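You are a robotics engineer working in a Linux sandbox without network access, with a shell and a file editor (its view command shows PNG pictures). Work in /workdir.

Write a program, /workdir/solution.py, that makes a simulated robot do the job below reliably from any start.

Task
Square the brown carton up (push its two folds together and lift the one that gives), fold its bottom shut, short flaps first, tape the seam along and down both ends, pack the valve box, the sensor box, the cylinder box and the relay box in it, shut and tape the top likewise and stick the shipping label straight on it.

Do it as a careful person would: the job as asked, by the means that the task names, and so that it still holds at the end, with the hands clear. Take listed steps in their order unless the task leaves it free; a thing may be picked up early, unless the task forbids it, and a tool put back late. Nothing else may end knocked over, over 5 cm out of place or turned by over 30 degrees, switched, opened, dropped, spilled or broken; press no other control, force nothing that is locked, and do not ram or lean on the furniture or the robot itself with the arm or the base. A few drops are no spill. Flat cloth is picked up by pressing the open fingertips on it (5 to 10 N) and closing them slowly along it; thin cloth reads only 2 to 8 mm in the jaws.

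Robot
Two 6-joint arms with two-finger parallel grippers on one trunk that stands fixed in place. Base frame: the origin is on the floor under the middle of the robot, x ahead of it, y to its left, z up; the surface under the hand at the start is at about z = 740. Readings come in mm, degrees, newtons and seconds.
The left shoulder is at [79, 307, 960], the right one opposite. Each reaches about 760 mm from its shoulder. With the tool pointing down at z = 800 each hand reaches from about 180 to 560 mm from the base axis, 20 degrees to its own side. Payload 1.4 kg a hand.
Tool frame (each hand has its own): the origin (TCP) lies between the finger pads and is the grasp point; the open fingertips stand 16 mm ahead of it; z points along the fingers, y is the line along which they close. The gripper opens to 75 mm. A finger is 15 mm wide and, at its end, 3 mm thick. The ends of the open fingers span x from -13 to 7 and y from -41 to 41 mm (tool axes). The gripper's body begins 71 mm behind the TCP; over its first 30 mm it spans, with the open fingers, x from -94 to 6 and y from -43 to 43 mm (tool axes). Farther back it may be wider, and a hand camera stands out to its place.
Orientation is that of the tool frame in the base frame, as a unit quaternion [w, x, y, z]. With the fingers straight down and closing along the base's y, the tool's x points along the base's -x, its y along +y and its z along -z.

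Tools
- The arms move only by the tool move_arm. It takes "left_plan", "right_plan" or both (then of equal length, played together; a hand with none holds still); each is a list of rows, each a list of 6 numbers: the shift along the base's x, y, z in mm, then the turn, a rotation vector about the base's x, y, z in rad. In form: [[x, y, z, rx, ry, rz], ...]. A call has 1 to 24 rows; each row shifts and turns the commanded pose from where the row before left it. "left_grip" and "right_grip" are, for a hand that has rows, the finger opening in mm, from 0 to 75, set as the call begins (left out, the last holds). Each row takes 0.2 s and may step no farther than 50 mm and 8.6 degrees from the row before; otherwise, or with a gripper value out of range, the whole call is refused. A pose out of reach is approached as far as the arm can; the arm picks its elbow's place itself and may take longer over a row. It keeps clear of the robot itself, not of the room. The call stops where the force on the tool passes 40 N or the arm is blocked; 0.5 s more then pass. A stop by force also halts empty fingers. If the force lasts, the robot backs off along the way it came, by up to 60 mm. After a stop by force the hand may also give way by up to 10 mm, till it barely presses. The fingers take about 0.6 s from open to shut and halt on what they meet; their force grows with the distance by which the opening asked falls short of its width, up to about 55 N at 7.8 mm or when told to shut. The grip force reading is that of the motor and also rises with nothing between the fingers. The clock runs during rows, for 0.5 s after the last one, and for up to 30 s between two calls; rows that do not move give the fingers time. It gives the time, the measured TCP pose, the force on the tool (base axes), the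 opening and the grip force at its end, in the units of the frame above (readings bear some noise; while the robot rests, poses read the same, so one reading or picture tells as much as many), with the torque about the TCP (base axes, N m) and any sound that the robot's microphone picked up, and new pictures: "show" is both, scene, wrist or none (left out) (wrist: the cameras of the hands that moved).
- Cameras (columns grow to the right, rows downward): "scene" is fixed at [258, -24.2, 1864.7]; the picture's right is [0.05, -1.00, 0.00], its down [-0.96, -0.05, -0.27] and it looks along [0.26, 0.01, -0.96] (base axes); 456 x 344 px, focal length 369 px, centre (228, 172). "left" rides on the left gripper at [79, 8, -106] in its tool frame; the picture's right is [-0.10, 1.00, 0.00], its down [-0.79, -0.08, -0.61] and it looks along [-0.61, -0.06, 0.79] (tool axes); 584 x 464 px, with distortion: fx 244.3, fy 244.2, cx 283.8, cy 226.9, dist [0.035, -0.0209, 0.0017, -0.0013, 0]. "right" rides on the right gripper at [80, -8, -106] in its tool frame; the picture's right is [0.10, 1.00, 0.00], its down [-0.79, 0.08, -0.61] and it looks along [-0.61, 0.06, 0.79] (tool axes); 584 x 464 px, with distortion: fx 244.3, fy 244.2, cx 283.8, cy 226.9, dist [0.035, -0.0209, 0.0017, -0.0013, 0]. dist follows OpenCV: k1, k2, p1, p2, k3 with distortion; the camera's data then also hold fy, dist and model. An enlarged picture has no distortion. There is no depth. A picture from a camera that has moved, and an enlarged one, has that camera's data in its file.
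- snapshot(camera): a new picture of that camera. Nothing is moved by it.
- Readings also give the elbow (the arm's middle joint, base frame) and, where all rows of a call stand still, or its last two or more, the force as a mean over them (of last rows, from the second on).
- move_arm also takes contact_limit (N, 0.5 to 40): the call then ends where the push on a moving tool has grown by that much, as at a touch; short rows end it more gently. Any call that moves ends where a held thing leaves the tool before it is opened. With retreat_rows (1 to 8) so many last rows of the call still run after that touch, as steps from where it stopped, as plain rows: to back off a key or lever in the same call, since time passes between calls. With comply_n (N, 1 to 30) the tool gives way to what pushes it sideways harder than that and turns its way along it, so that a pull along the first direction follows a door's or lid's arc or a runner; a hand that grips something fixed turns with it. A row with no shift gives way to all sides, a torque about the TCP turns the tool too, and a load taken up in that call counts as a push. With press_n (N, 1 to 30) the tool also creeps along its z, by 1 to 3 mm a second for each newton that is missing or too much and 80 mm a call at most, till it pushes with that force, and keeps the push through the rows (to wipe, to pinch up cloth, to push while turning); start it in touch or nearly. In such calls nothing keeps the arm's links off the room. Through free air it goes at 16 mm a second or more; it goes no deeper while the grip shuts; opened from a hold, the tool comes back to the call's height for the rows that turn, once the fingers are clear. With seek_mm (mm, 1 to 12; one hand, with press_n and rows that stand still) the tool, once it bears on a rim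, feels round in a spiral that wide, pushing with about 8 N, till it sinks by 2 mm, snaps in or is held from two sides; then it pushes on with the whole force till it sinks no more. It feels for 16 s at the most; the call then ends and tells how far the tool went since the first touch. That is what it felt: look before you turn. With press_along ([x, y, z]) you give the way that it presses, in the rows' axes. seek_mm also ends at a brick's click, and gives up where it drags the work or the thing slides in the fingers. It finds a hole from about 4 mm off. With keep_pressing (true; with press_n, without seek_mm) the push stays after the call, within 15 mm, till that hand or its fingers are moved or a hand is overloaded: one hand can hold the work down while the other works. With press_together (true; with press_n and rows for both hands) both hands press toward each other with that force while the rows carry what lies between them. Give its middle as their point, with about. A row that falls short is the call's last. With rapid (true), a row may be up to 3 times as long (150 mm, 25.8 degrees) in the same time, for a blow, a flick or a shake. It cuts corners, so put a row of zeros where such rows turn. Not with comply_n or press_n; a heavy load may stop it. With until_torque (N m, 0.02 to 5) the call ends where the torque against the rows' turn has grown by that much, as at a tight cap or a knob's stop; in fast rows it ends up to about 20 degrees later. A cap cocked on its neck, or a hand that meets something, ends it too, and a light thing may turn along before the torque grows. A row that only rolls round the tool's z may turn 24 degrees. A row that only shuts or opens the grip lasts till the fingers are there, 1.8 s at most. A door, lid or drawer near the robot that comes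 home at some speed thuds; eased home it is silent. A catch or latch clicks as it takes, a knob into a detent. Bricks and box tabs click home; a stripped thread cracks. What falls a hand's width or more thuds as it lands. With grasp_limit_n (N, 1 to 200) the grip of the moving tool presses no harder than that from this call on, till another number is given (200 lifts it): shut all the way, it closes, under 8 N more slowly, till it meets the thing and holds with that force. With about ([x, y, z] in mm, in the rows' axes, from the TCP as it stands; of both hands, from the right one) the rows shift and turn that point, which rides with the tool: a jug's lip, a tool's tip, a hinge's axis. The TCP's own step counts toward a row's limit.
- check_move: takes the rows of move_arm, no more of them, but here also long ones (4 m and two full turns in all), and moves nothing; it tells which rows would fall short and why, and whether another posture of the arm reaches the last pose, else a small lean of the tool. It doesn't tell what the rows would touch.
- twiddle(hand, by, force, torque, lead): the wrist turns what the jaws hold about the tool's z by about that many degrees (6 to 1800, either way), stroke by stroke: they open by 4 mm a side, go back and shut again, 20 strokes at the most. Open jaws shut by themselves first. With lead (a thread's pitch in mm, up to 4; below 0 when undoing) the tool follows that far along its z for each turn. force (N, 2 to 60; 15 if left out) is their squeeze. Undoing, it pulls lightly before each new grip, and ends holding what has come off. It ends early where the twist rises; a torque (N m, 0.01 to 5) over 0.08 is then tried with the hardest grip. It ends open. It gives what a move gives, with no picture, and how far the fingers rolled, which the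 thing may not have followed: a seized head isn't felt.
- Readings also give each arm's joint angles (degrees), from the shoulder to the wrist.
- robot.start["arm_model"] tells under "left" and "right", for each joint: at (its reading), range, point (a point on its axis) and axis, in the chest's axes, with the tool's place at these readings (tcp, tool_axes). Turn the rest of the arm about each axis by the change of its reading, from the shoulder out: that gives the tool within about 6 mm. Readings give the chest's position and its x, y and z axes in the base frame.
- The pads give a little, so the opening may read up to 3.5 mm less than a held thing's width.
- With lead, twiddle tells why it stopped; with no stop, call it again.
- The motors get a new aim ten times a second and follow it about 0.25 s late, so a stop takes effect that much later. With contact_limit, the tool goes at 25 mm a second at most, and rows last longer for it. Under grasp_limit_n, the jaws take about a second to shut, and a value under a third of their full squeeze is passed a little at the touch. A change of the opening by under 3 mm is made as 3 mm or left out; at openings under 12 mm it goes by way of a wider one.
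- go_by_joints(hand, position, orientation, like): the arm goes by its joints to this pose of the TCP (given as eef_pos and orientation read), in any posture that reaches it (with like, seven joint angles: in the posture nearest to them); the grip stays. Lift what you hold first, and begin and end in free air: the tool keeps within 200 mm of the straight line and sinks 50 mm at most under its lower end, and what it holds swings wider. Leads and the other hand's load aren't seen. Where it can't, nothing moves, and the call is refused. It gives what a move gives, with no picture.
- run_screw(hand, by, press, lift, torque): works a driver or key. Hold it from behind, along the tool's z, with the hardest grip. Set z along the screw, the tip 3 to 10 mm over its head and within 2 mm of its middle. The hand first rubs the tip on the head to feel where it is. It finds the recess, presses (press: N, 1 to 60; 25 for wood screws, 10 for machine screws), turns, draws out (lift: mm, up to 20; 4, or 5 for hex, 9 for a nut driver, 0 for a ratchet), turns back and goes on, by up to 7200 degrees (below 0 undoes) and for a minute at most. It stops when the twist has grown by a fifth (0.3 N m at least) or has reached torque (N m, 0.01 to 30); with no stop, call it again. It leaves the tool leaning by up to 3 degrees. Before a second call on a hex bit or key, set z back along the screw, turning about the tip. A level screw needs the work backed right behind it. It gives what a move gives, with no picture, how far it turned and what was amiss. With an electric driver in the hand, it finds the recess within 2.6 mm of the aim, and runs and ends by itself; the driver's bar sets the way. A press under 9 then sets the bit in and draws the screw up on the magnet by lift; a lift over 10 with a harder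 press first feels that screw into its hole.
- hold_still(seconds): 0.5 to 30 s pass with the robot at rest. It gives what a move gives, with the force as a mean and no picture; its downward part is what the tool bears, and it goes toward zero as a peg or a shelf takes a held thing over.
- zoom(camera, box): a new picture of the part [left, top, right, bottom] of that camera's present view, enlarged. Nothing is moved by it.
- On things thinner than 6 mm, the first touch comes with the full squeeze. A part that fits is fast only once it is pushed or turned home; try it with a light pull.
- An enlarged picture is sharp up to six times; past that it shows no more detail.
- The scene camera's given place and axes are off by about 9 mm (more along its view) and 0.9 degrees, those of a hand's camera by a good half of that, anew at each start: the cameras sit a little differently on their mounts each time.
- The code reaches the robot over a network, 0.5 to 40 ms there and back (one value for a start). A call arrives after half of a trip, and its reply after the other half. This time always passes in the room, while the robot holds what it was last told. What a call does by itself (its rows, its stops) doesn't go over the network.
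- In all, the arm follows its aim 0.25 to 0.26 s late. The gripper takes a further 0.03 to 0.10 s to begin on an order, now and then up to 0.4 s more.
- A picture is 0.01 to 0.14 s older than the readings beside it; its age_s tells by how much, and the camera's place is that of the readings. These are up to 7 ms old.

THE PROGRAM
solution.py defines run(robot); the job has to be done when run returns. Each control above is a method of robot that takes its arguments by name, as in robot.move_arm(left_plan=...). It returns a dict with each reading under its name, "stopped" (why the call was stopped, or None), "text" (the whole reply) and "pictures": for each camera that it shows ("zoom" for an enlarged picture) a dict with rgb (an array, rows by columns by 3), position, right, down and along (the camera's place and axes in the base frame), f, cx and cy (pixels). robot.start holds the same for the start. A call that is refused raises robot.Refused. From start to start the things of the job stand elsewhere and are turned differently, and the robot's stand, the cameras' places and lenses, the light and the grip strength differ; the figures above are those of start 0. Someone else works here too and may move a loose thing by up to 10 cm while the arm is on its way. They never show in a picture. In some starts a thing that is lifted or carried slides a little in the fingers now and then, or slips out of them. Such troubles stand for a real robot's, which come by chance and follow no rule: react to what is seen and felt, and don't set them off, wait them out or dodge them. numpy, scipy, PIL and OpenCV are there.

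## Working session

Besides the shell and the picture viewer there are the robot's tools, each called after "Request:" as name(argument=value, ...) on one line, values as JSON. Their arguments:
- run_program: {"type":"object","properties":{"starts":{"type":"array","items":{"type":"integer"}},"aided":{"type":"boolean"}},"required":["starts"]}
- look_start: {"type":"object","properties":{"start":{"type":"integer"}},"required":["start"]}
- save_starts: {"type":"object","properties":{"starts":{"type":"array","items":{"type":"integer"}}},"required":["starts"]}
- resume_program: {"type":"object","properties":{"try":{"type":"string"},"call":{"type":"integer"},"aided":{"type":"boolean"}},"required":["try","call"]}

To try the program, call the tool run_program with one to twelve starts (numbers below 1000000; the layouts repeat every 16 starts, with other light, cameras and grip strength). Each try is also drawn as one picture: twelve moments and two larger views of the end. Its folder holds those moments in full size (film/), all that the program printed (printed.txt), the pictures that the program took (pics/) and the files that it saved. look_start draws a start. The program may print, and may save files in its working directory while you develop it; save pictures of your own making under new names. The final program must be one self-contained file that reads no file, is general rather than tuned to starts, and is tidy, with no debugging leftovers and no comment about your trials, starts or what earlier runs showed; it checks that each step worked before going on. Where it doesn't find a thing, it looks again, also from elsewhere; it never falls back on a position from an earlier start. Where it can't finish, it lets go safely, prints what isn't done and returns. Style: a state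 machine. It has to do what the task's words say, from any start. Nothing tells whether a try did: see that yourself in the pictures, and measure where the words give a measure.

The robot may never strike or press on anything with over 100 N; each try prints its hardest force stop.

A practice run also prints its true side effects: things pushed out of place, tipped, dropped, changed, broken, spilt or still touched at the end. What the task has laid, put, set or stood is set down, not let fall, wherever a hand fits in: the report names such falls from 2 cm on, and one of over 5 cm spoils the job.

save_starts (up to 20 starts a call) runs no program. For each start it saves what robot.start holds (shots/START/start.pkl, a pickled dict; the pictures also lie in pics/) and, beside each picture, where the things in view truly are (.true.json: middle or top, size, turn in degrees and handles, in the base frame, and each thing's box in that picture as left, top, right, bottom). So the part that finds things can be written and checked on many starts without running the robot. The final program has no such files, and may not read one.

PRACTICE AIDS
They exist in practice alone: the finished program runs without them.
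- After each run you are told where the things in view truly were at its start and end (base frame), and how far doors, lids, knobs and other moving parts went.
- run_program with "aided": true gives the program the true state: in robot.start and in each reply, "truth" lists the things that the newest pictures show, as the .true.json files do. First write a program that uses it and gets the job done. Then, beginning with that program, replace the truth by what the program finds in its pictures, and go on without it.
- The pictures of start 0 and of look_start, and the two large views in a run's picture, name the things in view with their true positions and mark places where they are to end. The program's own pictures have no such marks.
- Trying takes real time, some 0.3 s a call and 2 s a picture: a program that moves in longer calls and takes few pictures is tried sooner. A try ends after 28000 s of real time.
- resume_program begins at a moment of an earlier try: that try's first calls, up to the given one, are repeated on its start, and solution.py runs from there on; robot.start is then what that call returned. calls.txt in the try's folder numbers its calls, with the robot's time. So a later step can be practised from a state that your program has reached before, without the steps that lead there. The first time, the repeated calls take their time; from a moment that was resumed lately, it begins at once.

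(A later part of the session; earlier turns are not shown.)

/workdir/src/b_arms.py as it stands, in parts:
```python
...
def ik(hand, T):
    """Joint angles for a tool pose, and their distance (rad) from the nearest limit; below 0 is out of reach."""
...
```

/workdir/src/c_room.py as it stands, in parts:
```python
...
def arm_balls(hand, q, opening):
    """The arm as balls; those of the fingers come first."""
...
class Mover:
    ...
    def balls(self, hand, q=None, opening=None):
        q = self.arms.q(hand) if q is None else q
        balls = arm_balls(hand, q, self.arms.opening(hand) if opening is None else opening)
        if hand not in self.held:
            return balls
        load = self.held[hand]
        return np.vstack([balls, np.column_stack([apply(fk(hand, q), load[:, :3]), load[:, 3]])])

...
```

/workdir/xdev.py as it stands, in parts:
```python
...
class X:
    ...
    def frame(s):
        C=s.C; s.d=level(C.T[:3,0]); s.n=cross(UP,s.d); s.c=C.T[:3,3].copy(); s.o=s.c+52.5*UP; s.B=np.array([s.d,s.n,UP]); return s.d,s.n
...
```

```bash
cd /workdir; cat laymap.py; cat lay.py; cat rect.py; python3 - <<'E'
import pickle
L=pickle.load(open('layouts.pkl','rb'))
for k in sorted(L) if isinstance(L,dict) else range(len(L)):
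    T=L[k]
    print(k,' | '.join(f"{n.split()[-2][:5] if 'box' in n else n.split()[-1][:5]} {T[n]['centre'][0]:.0f},{T[n]['centre'][1]:.0f},{T[n]['yaw']:.0f}" for n in ['brown carton','red tape gun','shipping label','valve box','sensor box','cylinder box','relay box'] if n in T))
print(set(n for k in range(16) for n in L[k]))
E
```

```text
import json,glob,numpy as np,cv2,pickle
S=.36
def px(x,y): return (int((500-y)*S),int((900-x)*S))
tiles=[]; ALL={}
for n in range(16):
    th={}
    for f in glob.glob(f'shots/{n}/**/*.true.json',recursive=True):
        for t in json.load(open(f))['things']: th[t['name']]=t
    ALL[n]=th
    cam=pickle.load(open(f'shots/{n}/start.pkl','rb'))['pictures']['scene']
    v,u=np.mgrid[:int(780*S),:int(1300*S)]; P=np.dstack([900-v/S,500-u/S,740+0*u])-cam['position']; z=P@cam['along']
    im=cv2.remap(np.ascontiguousarray(cam['rgb'][...,::-1]),(cam['cx']+cam['f']*(P@cam['right'])/z).astype('f4'),(cam['cy']+cam['f']*(P@cam['down'])/z).astype('f4'),cv2.INTER_LINEAR)
    ov=im.copy()
    for x in range(200,900,100): cv2.line(ov,px(x,500),px(x,-800),(255,)*3 if x!=400 else (0,255,255))
    for y in range(-700,500,100): cv2.line(ov,px(100,y),px(900,y),(255,)*3 if y else (0,255,255))
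    im=cv2.addWeighted(im,.65,ov,.35,0)
    cv2.putText(im,str(n),(5,20),0,.7,(0,255,255),2)
    tiles.append(im); print(n,th.get('red tape gun',{}).get('centre'),th.get('label feeder',{}).get('centre'),th.get('shipping label',{}).get('centre'),np.round(cam['position']))
cv2.imwrite('v/a.png',np.vstack([np.hstack(tiles[i:i+4]) for i in range(0,16,4)]))
pickle.dump(ALL,open('layouts.pkl','wb'))
import json,pickle,numpy as np
for i in range(16):
    T={}
    for c in ('scene','left','right'):
        for t in json.load(open(f'shots/{i}/pics/000_{c}.true.json'))['things']: T[t['name']]=t
    d=pickle.load(open(f'shots/{i}/start.pkl','rb'))
    print(i,'chest',d['chest position'],'L',d['left_eef_pos'],'R',d['right_eef_pos'],'cam',d['pictures']['scene']['position'],d['pictures']['scene']['f'], d['arm_model']['left']['point'][0])
    s='   '
    for n in ['brown carton','brown carton back wall','red tape gun','shipping label','valve box','sensor box','cylinder box','relay box']:
        if n in T: s+=f"{n.split()[-2 if 'box' in n else -1]}:{[int(x) for x in T[n]['centre']]},{T[n].get('yaw','')} "
    print(s)
    print('   ',[ (n,T[n].get('size')) for n in T if 'flap' not in n and 'wall' not in n] if i in(1,5) else '')
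import pickle,cv2,glob,sys
from kin import *
def project(pic,P):
    d=np.asarray(P,float)-pic['position']; z=d@pic['along']
    return np.stack([pic['cx']+pic['f']*(d@pic['right'])/z, pic['cy']+pic['f']*(d@pic['down'])/z],-1)
def rect(pic,F,xr,yr,s=2.5,grid=20):
    xs=np.arange(xr[0],xr[1],1/s); ys=np.arange(yr[1],yr[0],-1/s)
    X,Y=np.meshgrid(xs,ys); uv=project(pic,apply(F,np.stack([X,Y,0*X],-1))).astype(np.float32)
    im=cv2.remap(np.ascontiguousarray(pic['rgb'][...,::-1]),uv[...,0],uv[...,1],cv2.INTER_CUBIC)
    o=im.copy()
    for x in range(int(np.ceil(xr[0]/grid))*grid,xr[1],grid):
        c=int((x-xr[0])*s); cv2.line(o,(c,0),(c,len(ys)),(255,255,0),1); cv2.putText(im,str(x),(c-10,10),0,.35,(0,255,255))
    for y in range(int(np.ceil(yr[0]/grid))*grid,yr[1],grid):
        r=int((yr[1]-y)*s); cv2.line(o,(0,r),(len(xs),r),(255,255,0),1); cv2.putText(im,str(y),(0,r),0,.35,(0,255,255))
    return cv2.addWeighted(im,.75,o,.25,0)
0 carto 520,-255,-90 | label 665,-40,-90 | valve 570,-93,-175 | senso 627,161,123 | cylin 505,33,67 | relay 389,53,-84
1 carto 520,-205,-90 | label 665,10,-90 | valve 457,202,-145 | senso 409,15,-85 | cylin 610,170,90 | relay 574,-47,66
2 carto 520,-205,-90 | label 665,10,-90 | valve 633,165,-150 | senso 423,197,-33 | cylin 495,81,106 | relay 550,277,53
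3 carto 312,-94,-59 | label 566,118,-93 | valve 440,136,-11 | senso 572,311,60 | cylin 297,167,171 | relay 479,249,60
4 carto 497,-312,-100 | label 535,-37,-102 | valve 637,125,-9 | senso 434,-104,175 | cylin 419,43,44 | relay 402,166,-60
5 carto 420,-105,-90 | label 565,110,-90 | valve 462,112,30 | senso 295,196,174 | cylin 303,260,0 | relay 389,335,-121
6 carto 420,-305,-90 | label 565,-90,-90 | valve 594,38,-134 | senso 478,-114,33 | cylin 332,37,-138 | relay 344,-75,-103
7 carto 547,-290,-105 | label 740,-58,-75 | valve 527,158,-95 | senso 637,-102,167 | cylin 498,29,55 | relay 664,148,91
8 carto 520,-205,-90 | label 665,10,-90 | valve 675,183,-8 | senso 573,-12,-66 | cylin 459,126,84 | relay 384,-9,-151
9 carto 477,-153,-82 | label 624,10,-102 | valve 434,100,-24 | senso 338,-15,172 | cylin 312,83,41 | relay 551,118,-96
10 carto 560,-212,-106 | label 712,-17,-110 | valve 432,139,-137 | senso 579,6,105 | cylin 382,-46,-121 | relay 477,41,133
11 carto 431,-118,-95 | label 450,108,-115 | valve 247,-40,-88 | senso 334,163,-155 | cylin 325,285,-54 | relay 586,253,-60
12 label 497,-13,-59 | valve 367,-83,2 | senso 655,177,-132 | cylin 367,45,129 | relay 461,177,39
13 carto 471,-189,-73 | label 682,13,-89 | valve 549,4,-11 | senso 665,247,-51 | cylin 437,79,7 | relay 439,222,-39
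14 carto 470,-205,-90 | label 615,10,-90 | valve 669,112,172 | senso 483,261,2 | cylin 391,44,-81 | relay 518,183,-68
15 carto 446,-217,-82 | label 605,66,-87 | valve 375,65,145 | senso 361,217,71 | cylin 480,123,-97 | relay 654,272,-132
{'brown carton front top flap', 'label feeder', 'valve box', 'shipping label', 'brown carton back bottom flap', 'brown carton front bottom flap', 'brown carton left top flap', 'brown carton', 'cylinder box', 'relay box', 'brown carton left bottom flap', 'brown carton back top flap', 'red scrap tray', 'brown carton right bottom flap', 'brown carton inside', 'sensor box', 'brown carton left wall', 'brown carton back wall'}
```

```bash
cd /workdir; python3 laymap.py
```

```text
0 None None [665.0, -40.0, 815.0] [ 258.  -24. 1865.]
1 None None [665.0, 10.0, 815.0] [ 348. -231. 1875.]
2 None [696.0, 10.0, 777.0] [665.0, 10.0, 815.0] [ 357. -209. 1880.]
3 None [597.0, 117.0, 777.0] [566.0, 118.0, 815.0] [ 190.  -19. 1832.]
4 None [565.0, -43.0, 777.0] [535.0, -37.0, 815.0] [ 200. -360. 1849.]
5 None [596.0, 110.0, 777.0] [565.0, 110.0, 815.0] [ 239. -316. 1786.]
6 None None [565.0, -90.0, 815.0] [ 185. -200. 1890.]
7 None None [740.0, -58.0, 815.0] [ 429. -766. 1722.]
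8 None [696.0, 10.0, 777.0] [665.0, 10.0, 815.0] [ 294.  202. 1846.]
9 None [655.0, 3.0, 777.0] [624.0, 10.0, 815.0] [ -44. -138. 2101.]
10 None None [712.0, -17.0, 815.0] [ 359.  145. 1899.]
11 None [478.0, 95.0, 777.0] [450.0, 108.0, 815.0] [ 119.  -45. 1753.]
12 None [524.0, 3.0, 777.0] [497.0, -13.0, 815.0] [  -60. -1267.  1992.]
13 None [713.0, 14.0, 777.0] [682.0, 13.0, 815.0] [ 309.  128. 1845.]
14 None [646.0, 10.0, 777.0] [615.0, 10.0, 815.0] [ 292. -325. 1838.]
15 None [636.0, 68.0, 777.0] [605.0, 66.0, 815.0] [  31.  110. 2150.]
```

View /workdir/v/a.png

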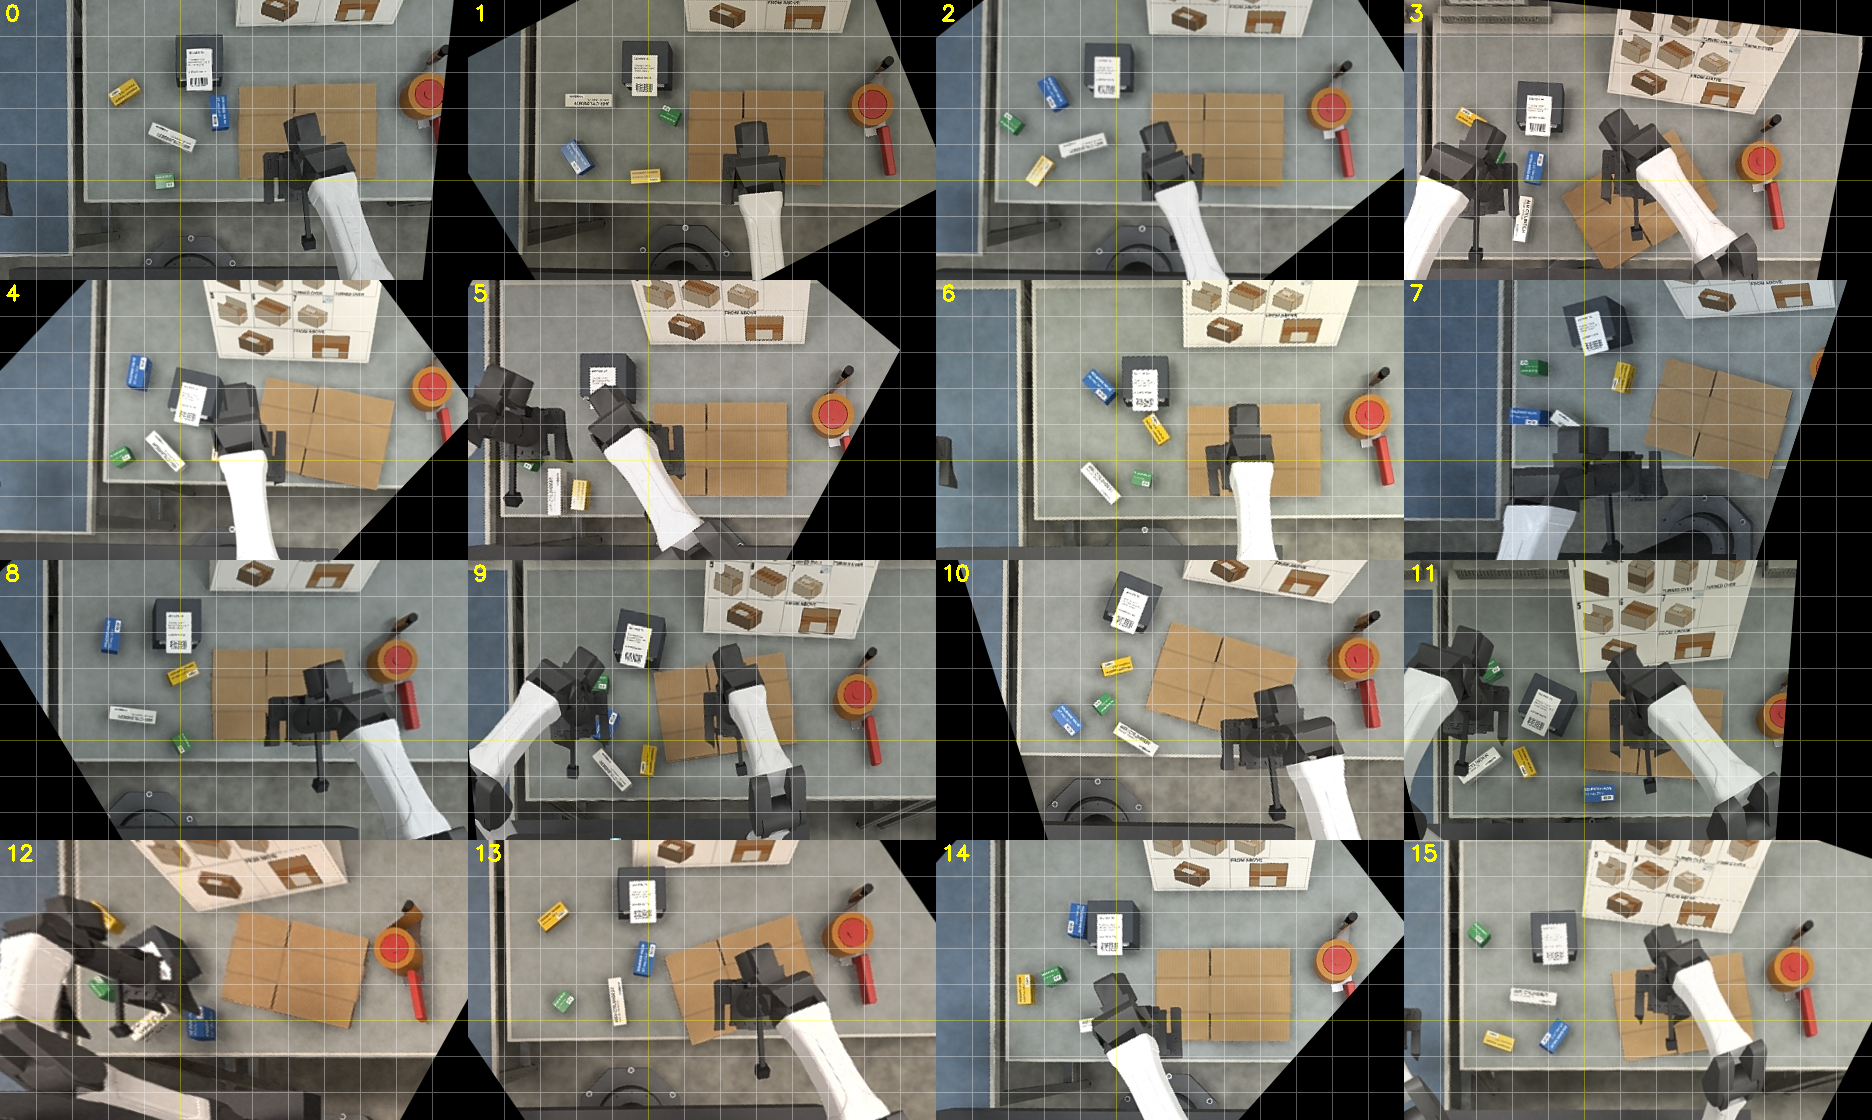

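```bash
cd /workdir; ls -d runs/04*; cat runs/045_start15/solution.py; for s in 15 8 5; do echo == $s; cat runs/045_start$s/log.txt | cut -c1-220; done; cat runs/046_start5/log.txt | tail -14 | cut -c1-200; cat runs/048_start5/log.txt | cut -c1-200 | sed -n 10,70p
```

```text
runs/040_start5
runs/041_start5
runs/042_start5
runs/043_start5
runs/044_start5
runs/045_start1
runs/045_start10
runs/045_start5
runs/045_start8
runs/046_start5
runs/047_start5
runs/048_start5
== 15
== 8
== 5
45 104.1 1798088474.5940776 152.0825912952423
[10]  goal [126.   0. -65.] read [112.9  10.2 -58.2] true [116.8   7.  -55.7] F [-5.8 -2.  -3.9] carton [-7. -9. -0.]
[12] 44 goal [126.  -0. -65.] read [115.3   7.5 -62. ] true [116.5   8.7 -62. ] F [-4.7 -1.9 -2.2] carton [-8. -9. -0.]
[13] 50 goal [126.4  -0.  -65. ] read [117.3   5.2 -61.7] true [117.3   7.6 -64.1] F [-4.9 -2.1 -2.9] carton [-8. -9. -0.]
   [14] move_arm: heard: snap
[14] 56 goal [129.1  -0.  -65. ] read [117.9   4.3 -61.6] true [117.3   5.9 -65.6] F [-4.4 -2.1 -3. ] carton [-8. -9. -0.]
[15]  goal [175.  -0. -60.] read [177.4   0.6 -59.4] true [171.5   4.3 -63.7] F [-0.9 -1.6 -1.8] carton [-8. -9. -0.]
     red tape gun [453.0, -476.0, 814.0] 27.0 1 [783.0, 845.0]
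[19]  t=236.5 L tip[ 334.  -229.9   48.3] e[ 1.7  3.  -3.6] F[-0.7 -0.2 -0.9] g0.0 R tip[-337.8  278.7 -122.1] e[0.5 1.3 1.2] F[-0.6 -1.  -2. ] g21.8
     red tape gun [456.0, -478.0, 770.0] 27.0 1 [739.0, 800.0]
[20]  t=238.3 L tip[ 334.1 -229.4   47.7] e[ 1.8  3.4 -4.2] F[-0.7 -0.2 -0.8] g0.0 R tip[-339.9  279.2 -168.2] e[-1.6  1.8  5.1] F[ -1.1  -1.  -10.4] g21.8
     red tape gun [455.0, -478.0, 769.0] 27.0 0 [740.0, 798.0]
     red tape gun [455.0, -478.0, 769.0] 27.0 0 [740.0, 798.0]
[23]  t=242.2 L tip[192.6   0.9 -51. ] e[ 2.6  0.9 -1. ] F[-3.5 -0.2 -2.8] g75.0 R tip[-335.9  279.   -94.2] e[ 2.5  1.6 -1. ] F[-0.5 -0.6 -0.9] g59.8
[25]  carton [450. -86. 866.] yaw 132 cant 0 roll 180 shear 88 bb=90 fb=90 lb=99 rb=92
   [6] move_arm: heard: rip
[6]  goal [25.   0.  12.5] read [31.1  0.8 10.7] true [30.8  0.2 11.5] F [-2.4 -2.5 -8.4] carton [ 0. -0. -0.]
[7]  goal [35.   0.  12.5] read [35.1  3.5 10.9] true [34.7  2.9 12.4] F [-1.2 -1.8 -7.6] carton [ 0. -0.  0.]
[9]  goal [75.  0. 22.] read [75.9  1.8 24.4] true [76.5 -0.1 24.5] F [-1.3 -1.3 -1.5] carton [ 0. -0.  0.]
   [10] move_arm: heard: rip
[10]  goal [75.   0.  12.5] read [83.   0.1 10.2] true [81.8  0.7 12.3] F [-2.1 -2.5 -8. ] carton [ 0. -0.  0.]
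[11]  goal [95.  -0.  12.5] read [93.4  4.6 10.7] true [92.6  4.1 11.6] F [-0.8 -1.7 -7.3] carton [0. 0. 0.]
[14] hold t=214.5 L tip[ 82.9 -55.8   6.4] e[2.9 2.2 6.4] F[  3.7   0.4 -16.3] g0.0 R tip[245.1  -2.3 138.7] e[-0.2  1.2 -3.8] F[ 1.8 -5.2 -6. ] g21.8
   [15] move_arm: heard: rip
[15]  goal [116.   -0.    8.5] read [122.8   1.2   3.2] true [124.    1.1   4.4] F [-1.4 -1.9 -6.1] carton [0. 1. 0.]
[16]  goal [122.   0.  -0.] read [129.1   4.1 -20.2] true [129.4   3.  -21. ] F [-1.7 -1.8 -1.7] carton [0. 1. 0.]
[17]  goal [126.   0. -12.] read [124.5   8.9 -28.1] true [127.2   5.  -28.4] F [-3.1 -2.  -1. ] carton [-0.  1.  0.]
   [18] move_arm: heard: rip
[18]  goal [126.   0. -30.] read [112.7  11.1 -31.2] true [119.1   8.7 -33.4] F [-4.9 -1.4 -1.6] carton [-7. -9.  0.]
[19]  goal [126.   0. -50.] read [112.5   9.9 -44.5] true [118.    5.9 -45.2] F [-5.1 -1.4 -1.2] carton [-7. -9.  0.]
   [20] move_arm: heard: rip
[20]  goal [126.   0. -78.] read [113.4   9.4 -72.8] true [118.    5.6 -73.2] F [-5.2 -1.4 -1.3] carton [-7. -9.  0.]
[22]  goal [126.4   0.  -78. ] read [114.6   6.8 -75.4] true [114.8   8.2 -78.4] F [-4.4 -1.9 -2.2] carton [ -9. -13.   0.]
[23]  goal [129.1  -0.  -78. ] read [117.8   4.9 -70.8] true [117.8   5.8 -75.6] F [-5.1 -3.2 -4.8] carton [ -9. -13.   0.]
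[24]  goal [131.8  -0.  -78. ] read [127.5  -2.1 -66.7] true [126.3  -0.1 -72.8] F [-5.6 -4.5 -7.4] carton [ -9. -13.  -0.]
[25]  goal [134.6   0.  -78. ] read [135.6  -8.1 -60. ] true [133.2  -4.3 -66.4] F [ -5.8  -7.2 -10.5] carton [ -9. -13.  -0.]
[26]  goal [137.7  -0.  -78. ] read [144.7 -17.3 -50.9] true [140.8 -10.1 -58.8] F [ -4.9  -9.5 -13.4] carton [ -9. -13.  -0.]
[27]  goal [175.  -0. -60.] read [177.5   4.7 -62.5] true [166.9  11.9 -73.4] F [-0.6 -3.2 -4. ] carton [-21. -14.  -0.]
   [29] move_arm: heard: snap
     red tape gun [452.0, -506.0, 769.0] 28.0 0 [740.0, 798.0]
[37]  carton [462. -94. 866.] yaw 135 cant -0 roll 180 shear 88 bb=90 fb=90 lb=99 rb=92
[37]  carton [462. -94. 866.] yaw 135 cant -0 roll 180 shear 88 bb=90 fb=90 lb=99 rb=92
left [20, 60, -1, 1] 28.29233588140027
right [72, 0, 1, 1] 23.381883463014475
[38]  t=250.9 L tip[143.4  -3.9 -68.1] e[ 3.5  2.2 -5. ] F[-2.6 -1.  -1.3] g49.9 R tip[-140.2   -2.7  -52.1] e[ 2.  -0.6  0.4] F[-0.2  0.8  2. ] g0.0
[39] (1,) t=251.8 L tip[112.2   2.6 -54.2] e[-5.7  8.8  8.8] F[-8.  -1.5 -1.5] g49.9 R tip[-111.2   -0.4  -51.2] e[8.9 1.8 1.3] F[5.7 0.2 3.7] g0.0
[39]  carton [465. -87. 866.] yaw 139 cant 0 roll -180 shear 88 bb=90 fb=90 lb=99 rb=92
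[40] (2, 3, 4, 5, 6, 7, 8) t=256.2 L tip[101.9  12.4 -95. ] e[ 1.3  5.4 -3.1] F[-4.6  0.5  0.5] g49.9 R tip[-122.9   72.7  -83.6] e[ 4.  -5.5  4.5] F[ 5.7 -1.4  0. ] g0.0
[40]  carton [ 439. -132.  820.] yaw 121 cant 1 roll -90 shear 88 bb=90 fb=90 lb=97 rb=91
[41] (9,) t=256.9 L tip[  99.8   13.4 -100.8] e[-0.7  6.4 10.2] F[-5.2  0.5 -1.8] g49.8 R tip[-126.    73.3 -103.2] e[ 0.9 -4.9  3.8] F[ 6.1 -1.5  0.5] g0.0
[41]  carton [ 437. -136.  818.] yaw 119 cant -0 roll -90 shear 88 bb=90 fb=90 lb=97 rb=91
[42]  carton [ 436. -136.  818.] yaw 119 cant 0 roll -90 shear 88 bb=90 fb=90 lb=97 rb=91
[42]  carton [ 436. -136.  818.] yaw 119 cant 0 roll -90 shear 88 bb=90 fb=90 lb=97 rb=91
left [28, 60, -1, 1] 13.406994016131545
right [72, 10, 1, 1] 10.200543376183305
[44]  t=266.4 L tip[142.5  -2.6 -64.5] e[ 0.9  3.2 -2. ] F[-2.3 -1.3 -1.5] g49.9 R tip[-142.     0.4  -50.7] e[0.1 2.6 2.2] F[ 0.1 -1.9  1.5] g0.0
[45] (1,) t=267.3 L tip[110.5  -0.9 -48. ] e[-9.1  4.8 14.5] F[-10.9  -2.4  -4.3] g49.9 R tip[-116.9    1.7  -50.8] e[3.3 3.8 2. ] F[ 6.7 -3.   1.5] g0.0
[45]  carton [ 440. -135.  818.] yaw 121 cant -0 roll -90 shear 88 bb=90 fb=90 lb=97 rb=91
[46] (2, 3, 4, 5, 6, 7, 8) t=271.6 L tip[ 72.5   8.7 -73.4] e[ 0.6  6.5 -4.2] F[-4.6  1.   0.2] g49.9 R tip[-157.1   67.   -63. ] e[ 0.9 -4.2  2.6] F[ 6.3 -1.7 -0.2] g0.0
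[46]  carton [ 412. -194.  794.] yaw 102 cant 0 roll -0 shear 88 bb=90 fb=90 lb=96 rb=91
[47] (9,) t=272.3 L tip[ 70.6   7.1 -76.1] e[-1.2  4.9 12.2] F[-5.4  1.6 -3. ] g49.8 R tip[-158.    67.9  -82.7] e[ 0.  -3.3  1.9] F[ 6.3 -1.8  0.3] g0.0
[47]  carton [ 410. -196.  793.] yaw 101 cant -0 roll -0 shear 88 bb=90 fb=90 lb=96 rb=91
[48]  carton [ 410. -196.  792.] yaw 101 cant 0 roll 0 shear 88 bb=90 fb=90 lb=96 rb=91cat: runs/045_start15/solution.py: No such file or directory
cat: runs/045_start15/log.txt: No such file or directory
```

```bash
cd /workdir; ls -d runs/*_start15; for d in runs/*_start15; do echo == $d; cat $d/solution.py; for e in ${d%_start15}_start*; do echo -- $e; cut -c1-230 $e/log.txt | head -24; done; done | head -120
```

```text
runs/013_start15
runs/014_start15
runs/016_start15
runs/017_start15
== runs/013_start15
import sys; sys.path.insert(0,'/workdir')
from exp1 import *
def run(robot):
    robot=Spy(robot); A=DevArms(robot); cam=robot.snapshot(camera='scene')['pictures']['scene']
    def see(tag=''):
        zoom_at(robot,cam,vec(*robot.truth['brown carton']['centre'])+vec(0,0,50),600); state(A,tag); carton_state(robot)
    RR=square(robot,A,see,130); see()
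    for a in (120,110,100,90,80,70,60):
        A.move({'right':RR(a,147)},mm=8); carton_state(robot)
    see()
-- runs/013_start15
   [1] snapshot: taken
[4]  t=6.2 L p[428.  -79.2 758.4] e[ 4.4 -0.9 18.8] F[-4.5  5.2  7.1] g0.0 R p[ 484.5 -502.3  757.9] e[ 1.9 -3.1 12.8] F[ 0.  -0.4  4.6] g0.0
749.2676163092001 742.7856224235121
[433.  -91.6 750.2] [ 475.9 -464.1  747.5]
[11]  t=13.9 L p[427.5 -81.2 760. ] e[ 9.8 19.1 -3.9] F[-0.7  8.8  3.1] g0.0 R p[ 471.9 -465.7  761.3] e[ 21.1 -58.1  -6.6] F[ 2.7 -8.7  0.8] g0.0
   carton [446.0, -196.0, 742.0] yaw -82.0 tilt 0 | lw=2
[12]  t=15.6 L p[427.3 -83.2 761.7] e[ 10.7  52.7 -42.7] F[-3.8 19.3  4. ] g0.0 R p[ 467.5 -461.1  771.3] e[  37.1 -107.8  -31.8] F[  5.9 -20.9  -2.4] g0.0
   carton [445.0, -195.0, 745.0] yaw -83.0 tilt 2 | lw=2
[13]  t=16.8 L p[427.4 -84.2 762.6] e[ 14.   68.1 -63. ] F[-2.9 23.3  3.6] g0.0 R p[ 465.  -458.8  781.7] e[  43.2 -129.9  -40.5] F[  6.3 -25.9  -2.7] g0.0
   carton [444.0, -195.0, 748.0] yaw -83.0 tilt 3 | lw=2
[14] 15 t=18.7 L p[427.9 -81.9 761.1] e[  7.6  39.7 -29.9] F[-3.3 15.   3.4] g0.0 R p[ 462.8 -464.7  798.9] e[ 15.3 -79.8 -17.5] F[ -0.3 -13.3   0.6] g0.0
   carton [443.0, -195.0, 754.0] yaw -84.0 tilt 6 | lw=2
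[15] 25 t=20.0 L p[427.9 -80.9 760.6] e[  7.5  22.7 -10.2] F[1.1 9.2 1.8] g0.0 R p[ 464.5 -464.5  819.3] e[  5.7 -55.8 -13.2] F[-8.5 -3.6  0.4] g0.0
   carton [444.0, -194.0, 760.0] yaw -84.0 tilt 10 | lw=2
   [16] move_arm: right hand out of reach, approached as far as the arm can: row 1 (row 1: joint 4 at its end (1 is at the shoulder); short by 11.0 mm and 2.0 degrees)
[16] 40 t=20.7 L p[427.8 -80.6 760.3] e[8.5 8.  4.9] F[0.8 7.5 2.6] g0.0 R p[ 464.6 -464.5  819.4] e[0. 0. 0.] F[-7.2 -4.4  1. ] g0.0
   carton [444.0, -194.0, 760.0] yaw -84.0 tilt 10 | lw=2
   [17] move_arm: right hand out of reach, approached as far as the arm can: row 1 (row 1: joint 4 at its end (1 is at the shoulder); short by 5.0 mm and 1.0 degrees)
[17] 60 t=21.5 L p[428.2 -80.1 760.3] e[ 9.9  0.9 12.5] F[0.  7.2 1.8] g0.0 R p[ 463.7 -464.5  816.3] e[0. 0. 0.] F[  6.8 -14.9   0.6] g0.0
   carton [443.0, -194.0, 759.0] yaw -84.0 tilt 9 | lw=2
   [18] move_arm: right hand out of reach, approached as far as the arm can: row 2 (row 2: joint 4 at its end (1 is at the shoulder); short by 9.0 mm and 2.0 degrees)
[18] 80 t=22.4 L p[428.2 -79.9 760.1] e[10.5 -2.8 16. ] F[0.5 7.5 2.6] g0.0 R p[ 462.6 -463.1  817.8] e[0. 0. 0.] F[  6.1 -16.7   0.9] g0.0
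   carton [443.0, -194.0, 759.0] yaw -84.0 tilt 9 | lw=2
   [19] move_arm: right hand out of reach, approached as far as the arm can: row 3 (row 3: joint 4 at its end (1 is at the shoulder); short by 9.0 mm and 2.0 degrees)
== runs/014_start15
import sys; sys.path.insert(0,'/workdir')
from exp1 import *
def run(robot):
    robot=Spy(robot); A=DevArms(robot); cam=robot.snapshot(camera='scene')['pictures']['scene']
    def see(tag=''):
        zoom_at(robot,cam,vec(*robot.truth['brown carton']['centre'])+vec(0,0,50),600); state(A,tag); carton_state(robot)
    RR=square(robot,A,see,130); see()
    for a in (120,110,100,90,80,70,60):
        A.move({'right':RR(a,147)},mm=8); carton_state(robot)
    see()
-- runs/014_start15
   [1] snapshot: taken
[4]  t=6.4 L p[427.1 -84.7 761.4] e[ 4.  -0.7 17.6] F[-1.   1.6  5.7] g0.0 R p[ 482.2 -501.8  760.7] e[ 1.7 -2.5 16.2] F[-1.  -0.4  5.4] g0.0
747.6464230110462 746.1642071139217
[432.4 -91.  748.3] [ 477.7 -463.3  750.8]
[11]  t=14.4 L p[426.  -87.5 762.9] e[  2.4  41.  -15.4] F[-8.3 15.4  5. ] g0.0 R p[ 468.4 -464.1  764.6] e[ 20.6 -58.8  -3.2] F[ 0.5 -8.7 -0.6] g0.0
   carton [447.0, -194.0, 742.0] yaw -83.0 tilt 0 | lw=2
[12]  t=16.4 L p[426.5 -90.7 764.8] e[  1.7  94.2 -67.9] F[-3.5 18.1  4.1] g0.0 R p[ 465.6 -460.   773.6] e[  41.6 -110.2  -27.4] F[  3.2 -20.   -2.1] g0.0
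   carton [446.0, -194.0, 745.0] yaw -83.0 tilt 1 | lw=2
   [13] move_arm: stopped in row 4 (left hand): the arm was blocked (hand on something outside); the commanded pose is now the measured one
[13]  t=18.2 L p[426.2 -85.2 764.1] e[0. 0. 0.] F[-0.8  0.8  0.2] g0.0 R p[ 470.8 -471.4  781.2] e[0. 0. 0.] F[ 0.6 -0.8  0.3] g0.0
   carton [446.0, -194.0, 742.0] yaw -84.0 tilt 0 | lw=2
   carton [446.0, -201.0, 742.0] yaw -84.0 tilt 0 | lw=2
   carton [446.0, -201.0, 742.0] yaw -84.0 tilt 0 | lw=2
   carton [446.0, -201.0, 742.0] yaw -84.0 tilt 0 | lw=2
   carton [446.0, -201.0, 742.0] yaw -84.0 tilt 0 | lw=2
[18] 80 t=26.9 L p[425.4 -95.2 766.8] e[  8.4 -17.6  22.7] F[-0.1 -0.3  4.3] g0.0 R p[ 439.6 -332.2  898.5] e[-8.2 11.2 -4.3] F[ 4.1 -5.1 -1.2] g0.0
   carton [446.0, -201.0, 742.0] yaw -84.0 tilt 0 | lw=2
[19] 90 t=28.1 L p[425.4 -94.3 766. ] e[  8.3 -17.8  23.6] F[ 0.4 -0.5  4.8] g0.0 R p[ 435.8 -306.   900.7] e[-8.  12.3 -3.4] F[ 4.9 -5.5 -0.9] g0.0
   carton [446.0, -201.0, 742.0] yaw -84.0 tilt 0 | lw=2
[20] 100 t=29.2 L p[425.4 -94.3 766. ] e[  8.3 -17.8  23.6] F[-0.3 -0.3  5. ] g0.0 R p[ 432.5 -280.   899.5] e[-7.3 13.2 -1.4] F[ 4.  -4.7 -1.3] g0.0
   carton [446.0, -201.0, 742.0] yaw -84.0 tilt 0 | lw=2
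[21] 110 t=30.3 L p[425.5 -94.2 766. ] e[  8.4 -17.7  23.6] F[-0.5 -1.   4.2] g0.0 R p[ 429.1 -256.3  891. ] e[-6.9 12.6 -2.2] F[ 4.9 -3.4 -1.3] g0.0
   carton [446.0, -201.0, 742.0] yaw -84.0 tilt 0 | lw=2
[22] 120 t=31.4 L p[425.5 -94.2 766. ] e[  8.4 -17.7  23.6] F[ 0.  -0.2  4.6] g0.0 R p[ 425.  -233.2  879.4] e[-7.3 13.  -1.8] F[ 6.5 -5.  -2.1] g0.0
== runs/016_start15
import sys; sys.path.insert(0,'/workdir')
from dev import *
def run(robot):
    robot=Spy(robot); A=DevArms(robot); cam=robot.start['pictures']['scene']
    A.swing({'right':tool(vec(330,-150,1250),vec(1,.6,0),x=vec(0,0,-1))})
    robot.snapshot(camera='scene')
    T=robot.truth; log(T['red tape gun'],T['label feeder'])
    G=vec(*T['red tape gun']['centre'])
    pics={}
    pics['gun']=zoom_at(robot,cam,G,420)
    pics['carton']=zoom_at(robot,cam,vec(457,-290,750),480)
    pics['label']=zoom_at(robot,cam,vec(*T['shipping label']['centre']),260)
    pickle.dump((pics,T),open('pics.pkl','wb'))
-- runs/016_start15
   [2] snapshot: taken
== runs/017_start15
import sys; sys.path.insert(0,'/workdir')
from dev import *
def run(robot):
    robot=Spy(robot); A=DevArms(robot); cam=robot.start['pictures']['scene']
    A.swing({'right':tool(vec(450,-600,950),vec(.5,-.4,-1),x=vec(-1,0,0))},show='both')
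    A.swing({'right':tool(vec(150,-700,1100),vec(.2,-1,-1),x=vec(0,0,-1))})
    robot.snapshot(camera='scene')
    T=robot.truth; log(T['red tape gun'],T['label feeder'])
    G=vec(*T['red tape gun']['centre'])
    pics={}
    pics['gun']=zoom_at(robot,cam,G,420)
    pics['carton']=zoom_at(robot,cam,vec(457,-290,750),480)
    pics['label']=zoom_at(robot,cam,vec(*T['shipping label']['centre']),260)
    pickle.dump((pics,T),open('pics.pkl','wb'))
-- runs/017_start15
   [3] snapshot: taken
{'name': 'red tape gun', 'centre': [519.0, -596.0, 769.0], 'size': [307.0, 125.0, 58.0], 'yaw': 10.0, 'tilt': 0, 'foot_top_z': [740.0, 798.0], 'handles': [[430.0, -629.0, 769.0]]} {'name': 'label feeder', 'centre': [636.0, 68.0, 7
```

```bash
cd /workdir; for n in 027 030 031 033; do echo == $n; cut -c1-170 runs/${n}_start5/log.txt | grep -v "^    F"; done; cat runs/033_start5/solution.py | head -20
```

```text
== 027
[1]  carton [422. -92. 820.] yaw 92 cant 1 roll 90 shear 90 lt=2
[424.8  22.2 743. ] [ 420.2 -204.3  891.6] [ 0.2  0.9 -0.3]
[2] 90 carton [422. -95. 820.] yaw 91 cant 1 roll 90 shear 87 
   [3] move_arm: stopped in row 2 (left hand): the force on the tool passed its limit at 40 N (the readings are from after the stop); the commanded pose is now the measur
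[3] 100 carton [422. -94. 820.] yaw 91 cant 1 roll 90 shear 89 
   [4] move_arm: stopped in row 4 (left hand): the force on the tool passed its limit at 40 N (the readings are from after the stop); the commanded pose is now the measur
[4] 110 carton [424. -87. 821.] yaw 91 cant 1 roll 90 shear 95 
[5] 120 carton [428. -74. 817.] yaw 90 cant 2 roll 90 shear 112 
[6] 128 carton [427. -82. 815.] yaw 89 cant 6 roll 90 shear 133 
[8] 105 carton [ 421. -101.  813.] yaw 90 cant -0 roll 90 shear 113 
[9] 75 carton [ 421. -140.  818.] yaw 90 cant 0 roll 90 shear 82 
[10] free carton [ 421. -140.  818.] yaw 90 cant -0 roll 90 shear 82 
[12]  carton [ 421. -153.  815.] yaw 90 cant 0 roll 90 shear 72 
== 030
resumed 0.3999999999998991 /workdir/runs/027_start5/aims.pkl
[1]  carton [ 421. -153.  815.] yaw 90 cant 0 roll 90 shear 72 
([45, 15], 1)
[6] in carton [ 421. -153.  815.] yaw 90 cant 0 roll 90 shear 72 
[6]  t=49.4 L p[ 305.8 -162.7  882.8] e[-2.1  2.2  0.2] F[-2.6  2.6  2.8] g40.0 R p[ 379.5 -418.7  997.8] e[-0.5  1.3 -2.2] F[ 3.6 -2.6  0.6] g0.0
[7] pinched carton [ 421. -155.  817.] yaw 90 cant -3 roll 90 shear 63 bb=-12
[8] up carton [413. -87. 871.] yaw 120 cant -1 roll 177 shear 70 
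[8]  t=55.1 L p[476.8 -56.9 996.1] e[-1.4  0.8  6.1] F[0.3 0.  0.9] g2.6 R p[ 379.4 -418.6  997.8] e[-0.6  1.4 -2.2] F[ 3.3 -2.3  1.7] g0.0
[9] down carton [410. -89. 866.] yaw 120 cant -0 roll -180 shear 70 bb=2
[9]  t=56.2 L p[478.1 -57.4 986.9] e[-0.1  0.3 13.9] F[ 5.9 -3.4  8.9] g2.6 R p[ 379.3 -418.6  997.8] e[-0.7  1.4 -2.2] F[ 2.5 -2.   0.9] g0.0
[10] open carton [410. -89. 866.] yaw 120 cant -0 roll 180 shear 70 
[11] free carton [410. -89. 866.] yaw 120 cant 0 roll 180 shear 70 
[15] ready carton [410. -89. 866.] yaw 120 cant -0 roll 180 shear 70 
[16] 0 slack 29 carton [410. -89. 866.] yaw 120 cant 0 roll 180 shear 70 
[17] 15 slack 39 carton [412. -92. 866.] yaw 120 cant -0 roll 180 shear 72 lb=6 rb=4
[18] 30 slack 44 carton [414. -92. 866.] yaw 120 cant 0 roll -180 shear 73 fb=-2 lb=16 rb=9
[19] 45 slack 37 carton [417. -92. 866.] yaw 120 cant -0 roll -180 shear 74 bb=-2 fb=-6 lb=27 rb=15
[20] 60 slack 34 carton [419. -92. 866.] yaw 120 cant -0 roll -180 shear 75 bb=-5 fb=-8 lb=36 rb=28
[21] 75 slack 34 carton [424. -96. 866.] yaw 120 cant 0 roll -180 shear 79 bb=-7 fb=-7 lb=44 rb=44
[22] 90 slack 18 carton [428. -98. 866.] yaw 120 cant 0 roll -180 shear 83 bb=-8 fb=-6 lb=53 rb=58 bt=10
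[23] 105 slack 7 carton [ 432. -100.  866.] yaw 120 cant -0 roll -180 shear 86 bb=-5 fb=-4 lb=64 rb=70 bt=12
[24] 120 slack -2 carton [429. -99. 866.] yaw 120 cant -0 roll 180 shear 88 lb=87 rb=96 bt=6
[25]  t=72.0 L p[386.7 -36.1 932.1] e[ 12.4 -10.3  30.1] F[-1.9  4.2  5.5] g0.0 R p[ 458.1 -157.2  925.5] e[20.  -5.3 22.9] F[ 0.6 -1.3  5.5] g0.0
== 031
resumed 0.9999999999999432 /workdir/runs/030_start5/aims.pkl
[1]  carton [429. -99. 866.] yaw 120 cant -0 roll -180 shear 87 lb=89 rb=96
[2] 90 slack 20 carton [428. -99. 866.] yaw 120 cant -0 roll -180 shear 87 lb=91 rb=95
[3] 60 slack 40 carton [ 429. -100.  866.] yaw 120 cant 0 roll -180 shear 87 lb=63 rb=58
[4] 30 slack 41 carton [ 429. -100.  866.] yaw 120 cant 0 roll -180 shear 86 lb=48 rb=51
[5] 5 slack 23 carton [ 429. -100.  866.] yaw 120 cant 0 roll -180 shear 86 lb=48 rb=51
[6] released after 90 carton [ 429. -100.  866.] yaw 120 cant 0 roll -180 shear 86 lb=48 rb=51
[8] 60 slack 40 carton [427. -97. 866.] yaw 120 cant -0 roll -180 shear 86 bb=-2 fb=-2 lb=57 rb=58
[9] 90 slack 22 carton [428. -96. 866.] yaw 120 cant 0 roll -180 shear 88 lb=94 rb=96
[10] 105 slack 14 carton [428. -97. 866.] yaw 120 cant 0 roll 180 shear 88 lb=114 rb=112
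[11] 120 slack 12 carton [428. -97. 866.] yaw 120 cant 0 roll 180 shear 88 lb=129 rb=130
[12] 130 slack 14 carton [428. -96. 866.] yaw 120 cant 0 roll 180 shear 88 lb=139 rb=135
[14] 90 slack 22 carton [428. -97. 866.] yaw 120 cant 0 roll 180 shear 87 lb=101 rb=97
[15] 60 slack 40 carton [428. -97. 866.] yaw 120 cant -0 roll -180 shear 87 lb=87 rb=73
[16] 30 slack 41 carton [428. -97. 866.] yaw 120 cant -0 roll -180 shear 87 lb=87 rb=73
[17] released after 130 carton [428. -97. 866.] yaw 120 cant -0 roll -180 shear 87 lb=87 rb=73
[19]  carton [428. -97. 866.] yaw 120 cant -0 roll -180 shear 87 lb=87 rb=73
== 033
resumed 0.7999999999999936 /workdir/runs/031_start5/aims.pkl
[1]  carton [428. -97. 866.] yaw 120 cant -0 roll -180 shear 87 lb=87 rb=73
([0.1, 40], 14)
[4] down carton [428. -97. 866.] yaw 120 cant 0 roll 180 shear 87 lb=74 rb=124
[4]  t=100.9 L p[ 329.2  251.4 1044.5] e[-0.8  1.4 -5.5] F[ 1.  -0.5 -2. ] g0.0 R p[ 436.  -195.3  901.6] e[-1.3  0.1  9.3] F[2.  0.9 4.6] g54.6
[5] 12 carton [411. -96. 870.] yaw 128 cant 2 roll -180 shear 87 lb=74 rb=162
[5]  t=102.5 L p[ 329.2  251.4 1044.6] e[-0.8  1.4 -5.4] F[ 0.8 -0.8 -2. ] g0.0 R p[ 441.8 -205.6  900.1] e[-4.6  5.3  7.8] F[-1.1  1.5  2.1] g13.1
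[6] 4 carton [410. -94. 868.] yaw 127 cant 1 roll 180 shear 87 lb=74 rb=172
[6]  t=103.4 L p[ 329.2  251.5 1044.7] e[-0.8  1.5 -5.3] F[ 0.  -0.9 -2. ] g0.0 R p[ 441.9 -205.9  899.9] e[-4.5  5.   7.6] F[-3.8 -0.1  1.6] g6.6
[8] free carton [ 411. -106.  866.] yaw 131 cant -0 roll -180 shear 87 lb=74 rb=118
[8]  t=105.4 L p[ 329.2  251.5 1044.8] e[-0.8  1.5 -5.2] F[ 0.8 -1.  -1.5] g0.0 R p[ 440.3 -201.6  965.4] e[-1.1  0.7 -1.9] F[ 1.6 -0.6 -0.1] g39.7
([0, 40], 18)
[12] down carton [399. -94. 878.] yaw 131 cant -7 roll -180 shear 87 lb=103 rb=93
[12]  t=109.8 L p[ 329.5  251.6 1044.8] e[-0.5  1.6 -5.2] F[ 0.4 -0.7 -0.9] g0.0 R p[309.7 -53.3 924.1] e[-11.4   9.5  36.9] F[ 4.   3.9 19.3] g54.7
[13] 12 carton [403. -99. 873.] yaw 131 cant -4 roll -180 shear 87 lb=100 rb=93
[13]  t=110.9 L p[ 329.5  251.6 1044.9] e[-0.5  1.6 -5.1] F[ 1.  -1.2 -0.9] g0.0 R p[298.4 -42.9 927.4] e[-10.8   6.4  40.2] F[ 1.2  0.  18.9] g12.2
[14] 4 carton [ 404. -100.  872.] yaw 131 cant -3 roll -180 shear 87 lb=101 rb=93
[14]  t=111.8 L p[ 329.5  251.6 1044.9] e[-0.5  1.6 -5.1] F[ 0.7 -0.4 -0.5] g0.0 R p[297.9 -42.8 927.8] e[-11.3   6.5  40.6] F[ 0.7  0.  18.6] g4.8
[16] free carton [ 402. -101.  866.] yaw 130 cant 0 roll 180 shear 87 lb=74 rb=93
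[16]  t=113.8 L p[ 329.5  251.6 1045. ] e[-0.5  1.6 -5. ] F[ 0.8  0.4 -0.9] g0.0 R p[311.4 -54.1 964.2] e[-4.4  2.7  2. ] F[-6.4 -5.3 -4.8] g39.8
import sys; sys.path.insert(0,'/workdir')
from dev import *
def run(robot):
    robot,A,cam,C,room,M=setup(robot)
    def shot(): zoom_at(robot,cam,vec(420,-90,900),480)
    M.travel('left',tool(vec(330,250,1050),vec(.5,-.3,-1),x=vec(-1,0,0)))
    for e in (-1,1):
        c=C.T[:3,3].copy(); d=unit(C.T[:3,0]*vec(1,1,0)); n=np.cross(UP,d); top=c[2]+47
        def W(s,h,t,o): return tip(vec(*c[:2],top+h)+e*s*d+o*n,-UP-t*n,x=n)
        o=M.best([(abs(t)*10,t,o) for t in (-.1,0,.1,.2,.3) for o in (-10,0,10,20,30,40)],lambda t,o:{'right':[W(90,35,t,o),W(90,-35,t,o)]},need=-20,gap=55,ignore=('carton left','carton right')); log(M.note)
        M.travel('right',W(90,35,*o),55); A.settle({'right':W(90,35,*o)},1)
        A.move({'right':shifted(A.aim['right'],-72*UP)},mm=12); C.say('down'); state(A)
        A.move({'right':shifted(A.aim['right'],e*18*d)},mm=6,grip={'right':12}); C.say('12'); state(A)
        A.grip('right',4); C.say('4'); state(A); shot()
        A.move({'right':shifted(A.aim['right'],-e*10*d+75*UP)},mm=12,grip={'right':40}); C.say('free'); state(A); shot()
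```

```bash
cd /workdir
python3 - <<'E'
import json,glob,numpy as np
from collections import defaultdict
D=defaultdict(list)
for f in glob.glob('shots/*/pics/*.true.json'):
    for t in json.load(open(f))['things']:
        if 'flap' in t['name']:
            d=np.array(t['centre'])-t['pivot']; a=np.array(t['axis']); D[t['name']].append(2*np.linalg.norm(d-a*(a@d)))
for k,v in D.items(): print(k,np.mean(v).round(1),np.std(v).round(1),len(v))
E
cat > t.py <<'E'
import sys; sys.path.insert(0,'src')
from c_room import *
import pickle
def hidden(P,eye,balls):
    d=P-eye; L=norm(d,axis=1); d=d/L[:,None]; c=balls[:,:3]-eye; t=d@c.T
    return (((c*c).sum(1)-t*t<balls[:,3]**2)&(t>0)&(t<L[:,None])).any(1)
P=np.array([[x,y,750] for x in range(260,720,30) for y in range(-850,360,30)],float)
cams=[np.array(pickle.load(open(f'shots/{n}/start.pkl','rb'))['pictures']['scene']['position']) for n in range(16)]
for h,ps,tg in (('left',[(270,400,980),(220,480,980),(300,340,980)],(500,100,0)),('right',[(190,-580,980),(120,-600,980),(60,-600,980),(160,-500,980),(230,-330,980),(220,-150,980),(150,-50,980)],(520,-560,0))):
  for p in ps:
    T=frame(p,-UP,x=vec(*p)-tg); q,m=ik(h,T)
    print(h,p,deg(q).round(0),round(deg(m)),[int(100*hidden(P,c,arm_balls(h,q,75)).mean()) for c in cams])
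E
python3 t.py
```

```text
brown carton left top flap 76.2 0.6 48
brown carton left bottom flap 76.3 0.4 48
brown carton front top flap 76.4 0.7 48
brown carton front bottom flap 76.1 0.6 48
brown carton back top flap 76.1 0.7 45
brown carton back bottom flap 76.2 0.9 48
brown carton right bottom flap 76.2 0.0 3
left (270, 400, 980) [-15.  -6. 110.  76.  90. -68.] 12 [0, 0, 0, 0, 0, 0, 0, 0, 0, 0, 0, 0, 0, 0, 0, 0]
left (220, 480, 980) [-38.  -8. 112.  76.  90. -91.] 12 [0, 0, 0, 0, 0, 0, 0, 0, 0, 0, 0, 0, 0, 0, 0, 0]
left (300, 340, 980) [ -1.  -1. 105.  75.  90. -52.] 13 [0, 0, 0, 0, 0, 0, 0, 0, 2, 0, 1, 0, 0, 1, 0, 2]
right (190, -580, 980) [-58.  12.  91.  77.  90. -61.] 11 [1, 0, 0, 1, 3, 2, 2, 0, 0, 6, 0, 2, 15, 0, 1, 3]
right (120, -600, 980) [-71.   9.  95.  76.  90. -76.] 12 [0, 0, 0, 0, 0, 0, 0, 0, 0, 2, 0, 0, 8, 0, 0, 0]
right (60, -600, 980) [-82.   6.  98.  76.  90. -87.] 12 [0, 0, 0, 0, 0, 0, 0, 0, 0, 0, 0, 0, 0, 0, 0, 0]
right (160, -500, 980) [-55.  -4. 109.  76.  90. -46.] 12 [0, 0, 0, 1, 2, 1, 2, 0, 0, 5, 0, 2, 11, 0, 0, 3]
right (230, -330, 980) [-16. -13. 116.  77.  90.  23.] 11 [5, 2, 2, 7, 4, 4, 5, 2, 6, 6, 3, 10, 17, 5, 3, 7]
right (220, -150, 980) [ 32. -12. 115.  77.  90.  85.] 11 [3, 1, 1, 5, 4, 3, 4, 0, 3, 7, 1, 8, 7, 2, 2, 6]
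right (150, -50, 980) [ 62.  -6. 110.  76.  90. 116.] 2 [0, 0, 0, 0, 0, 0, 0, 0, 0, 4, 0, 2, 1, 0, 0, 2]
```

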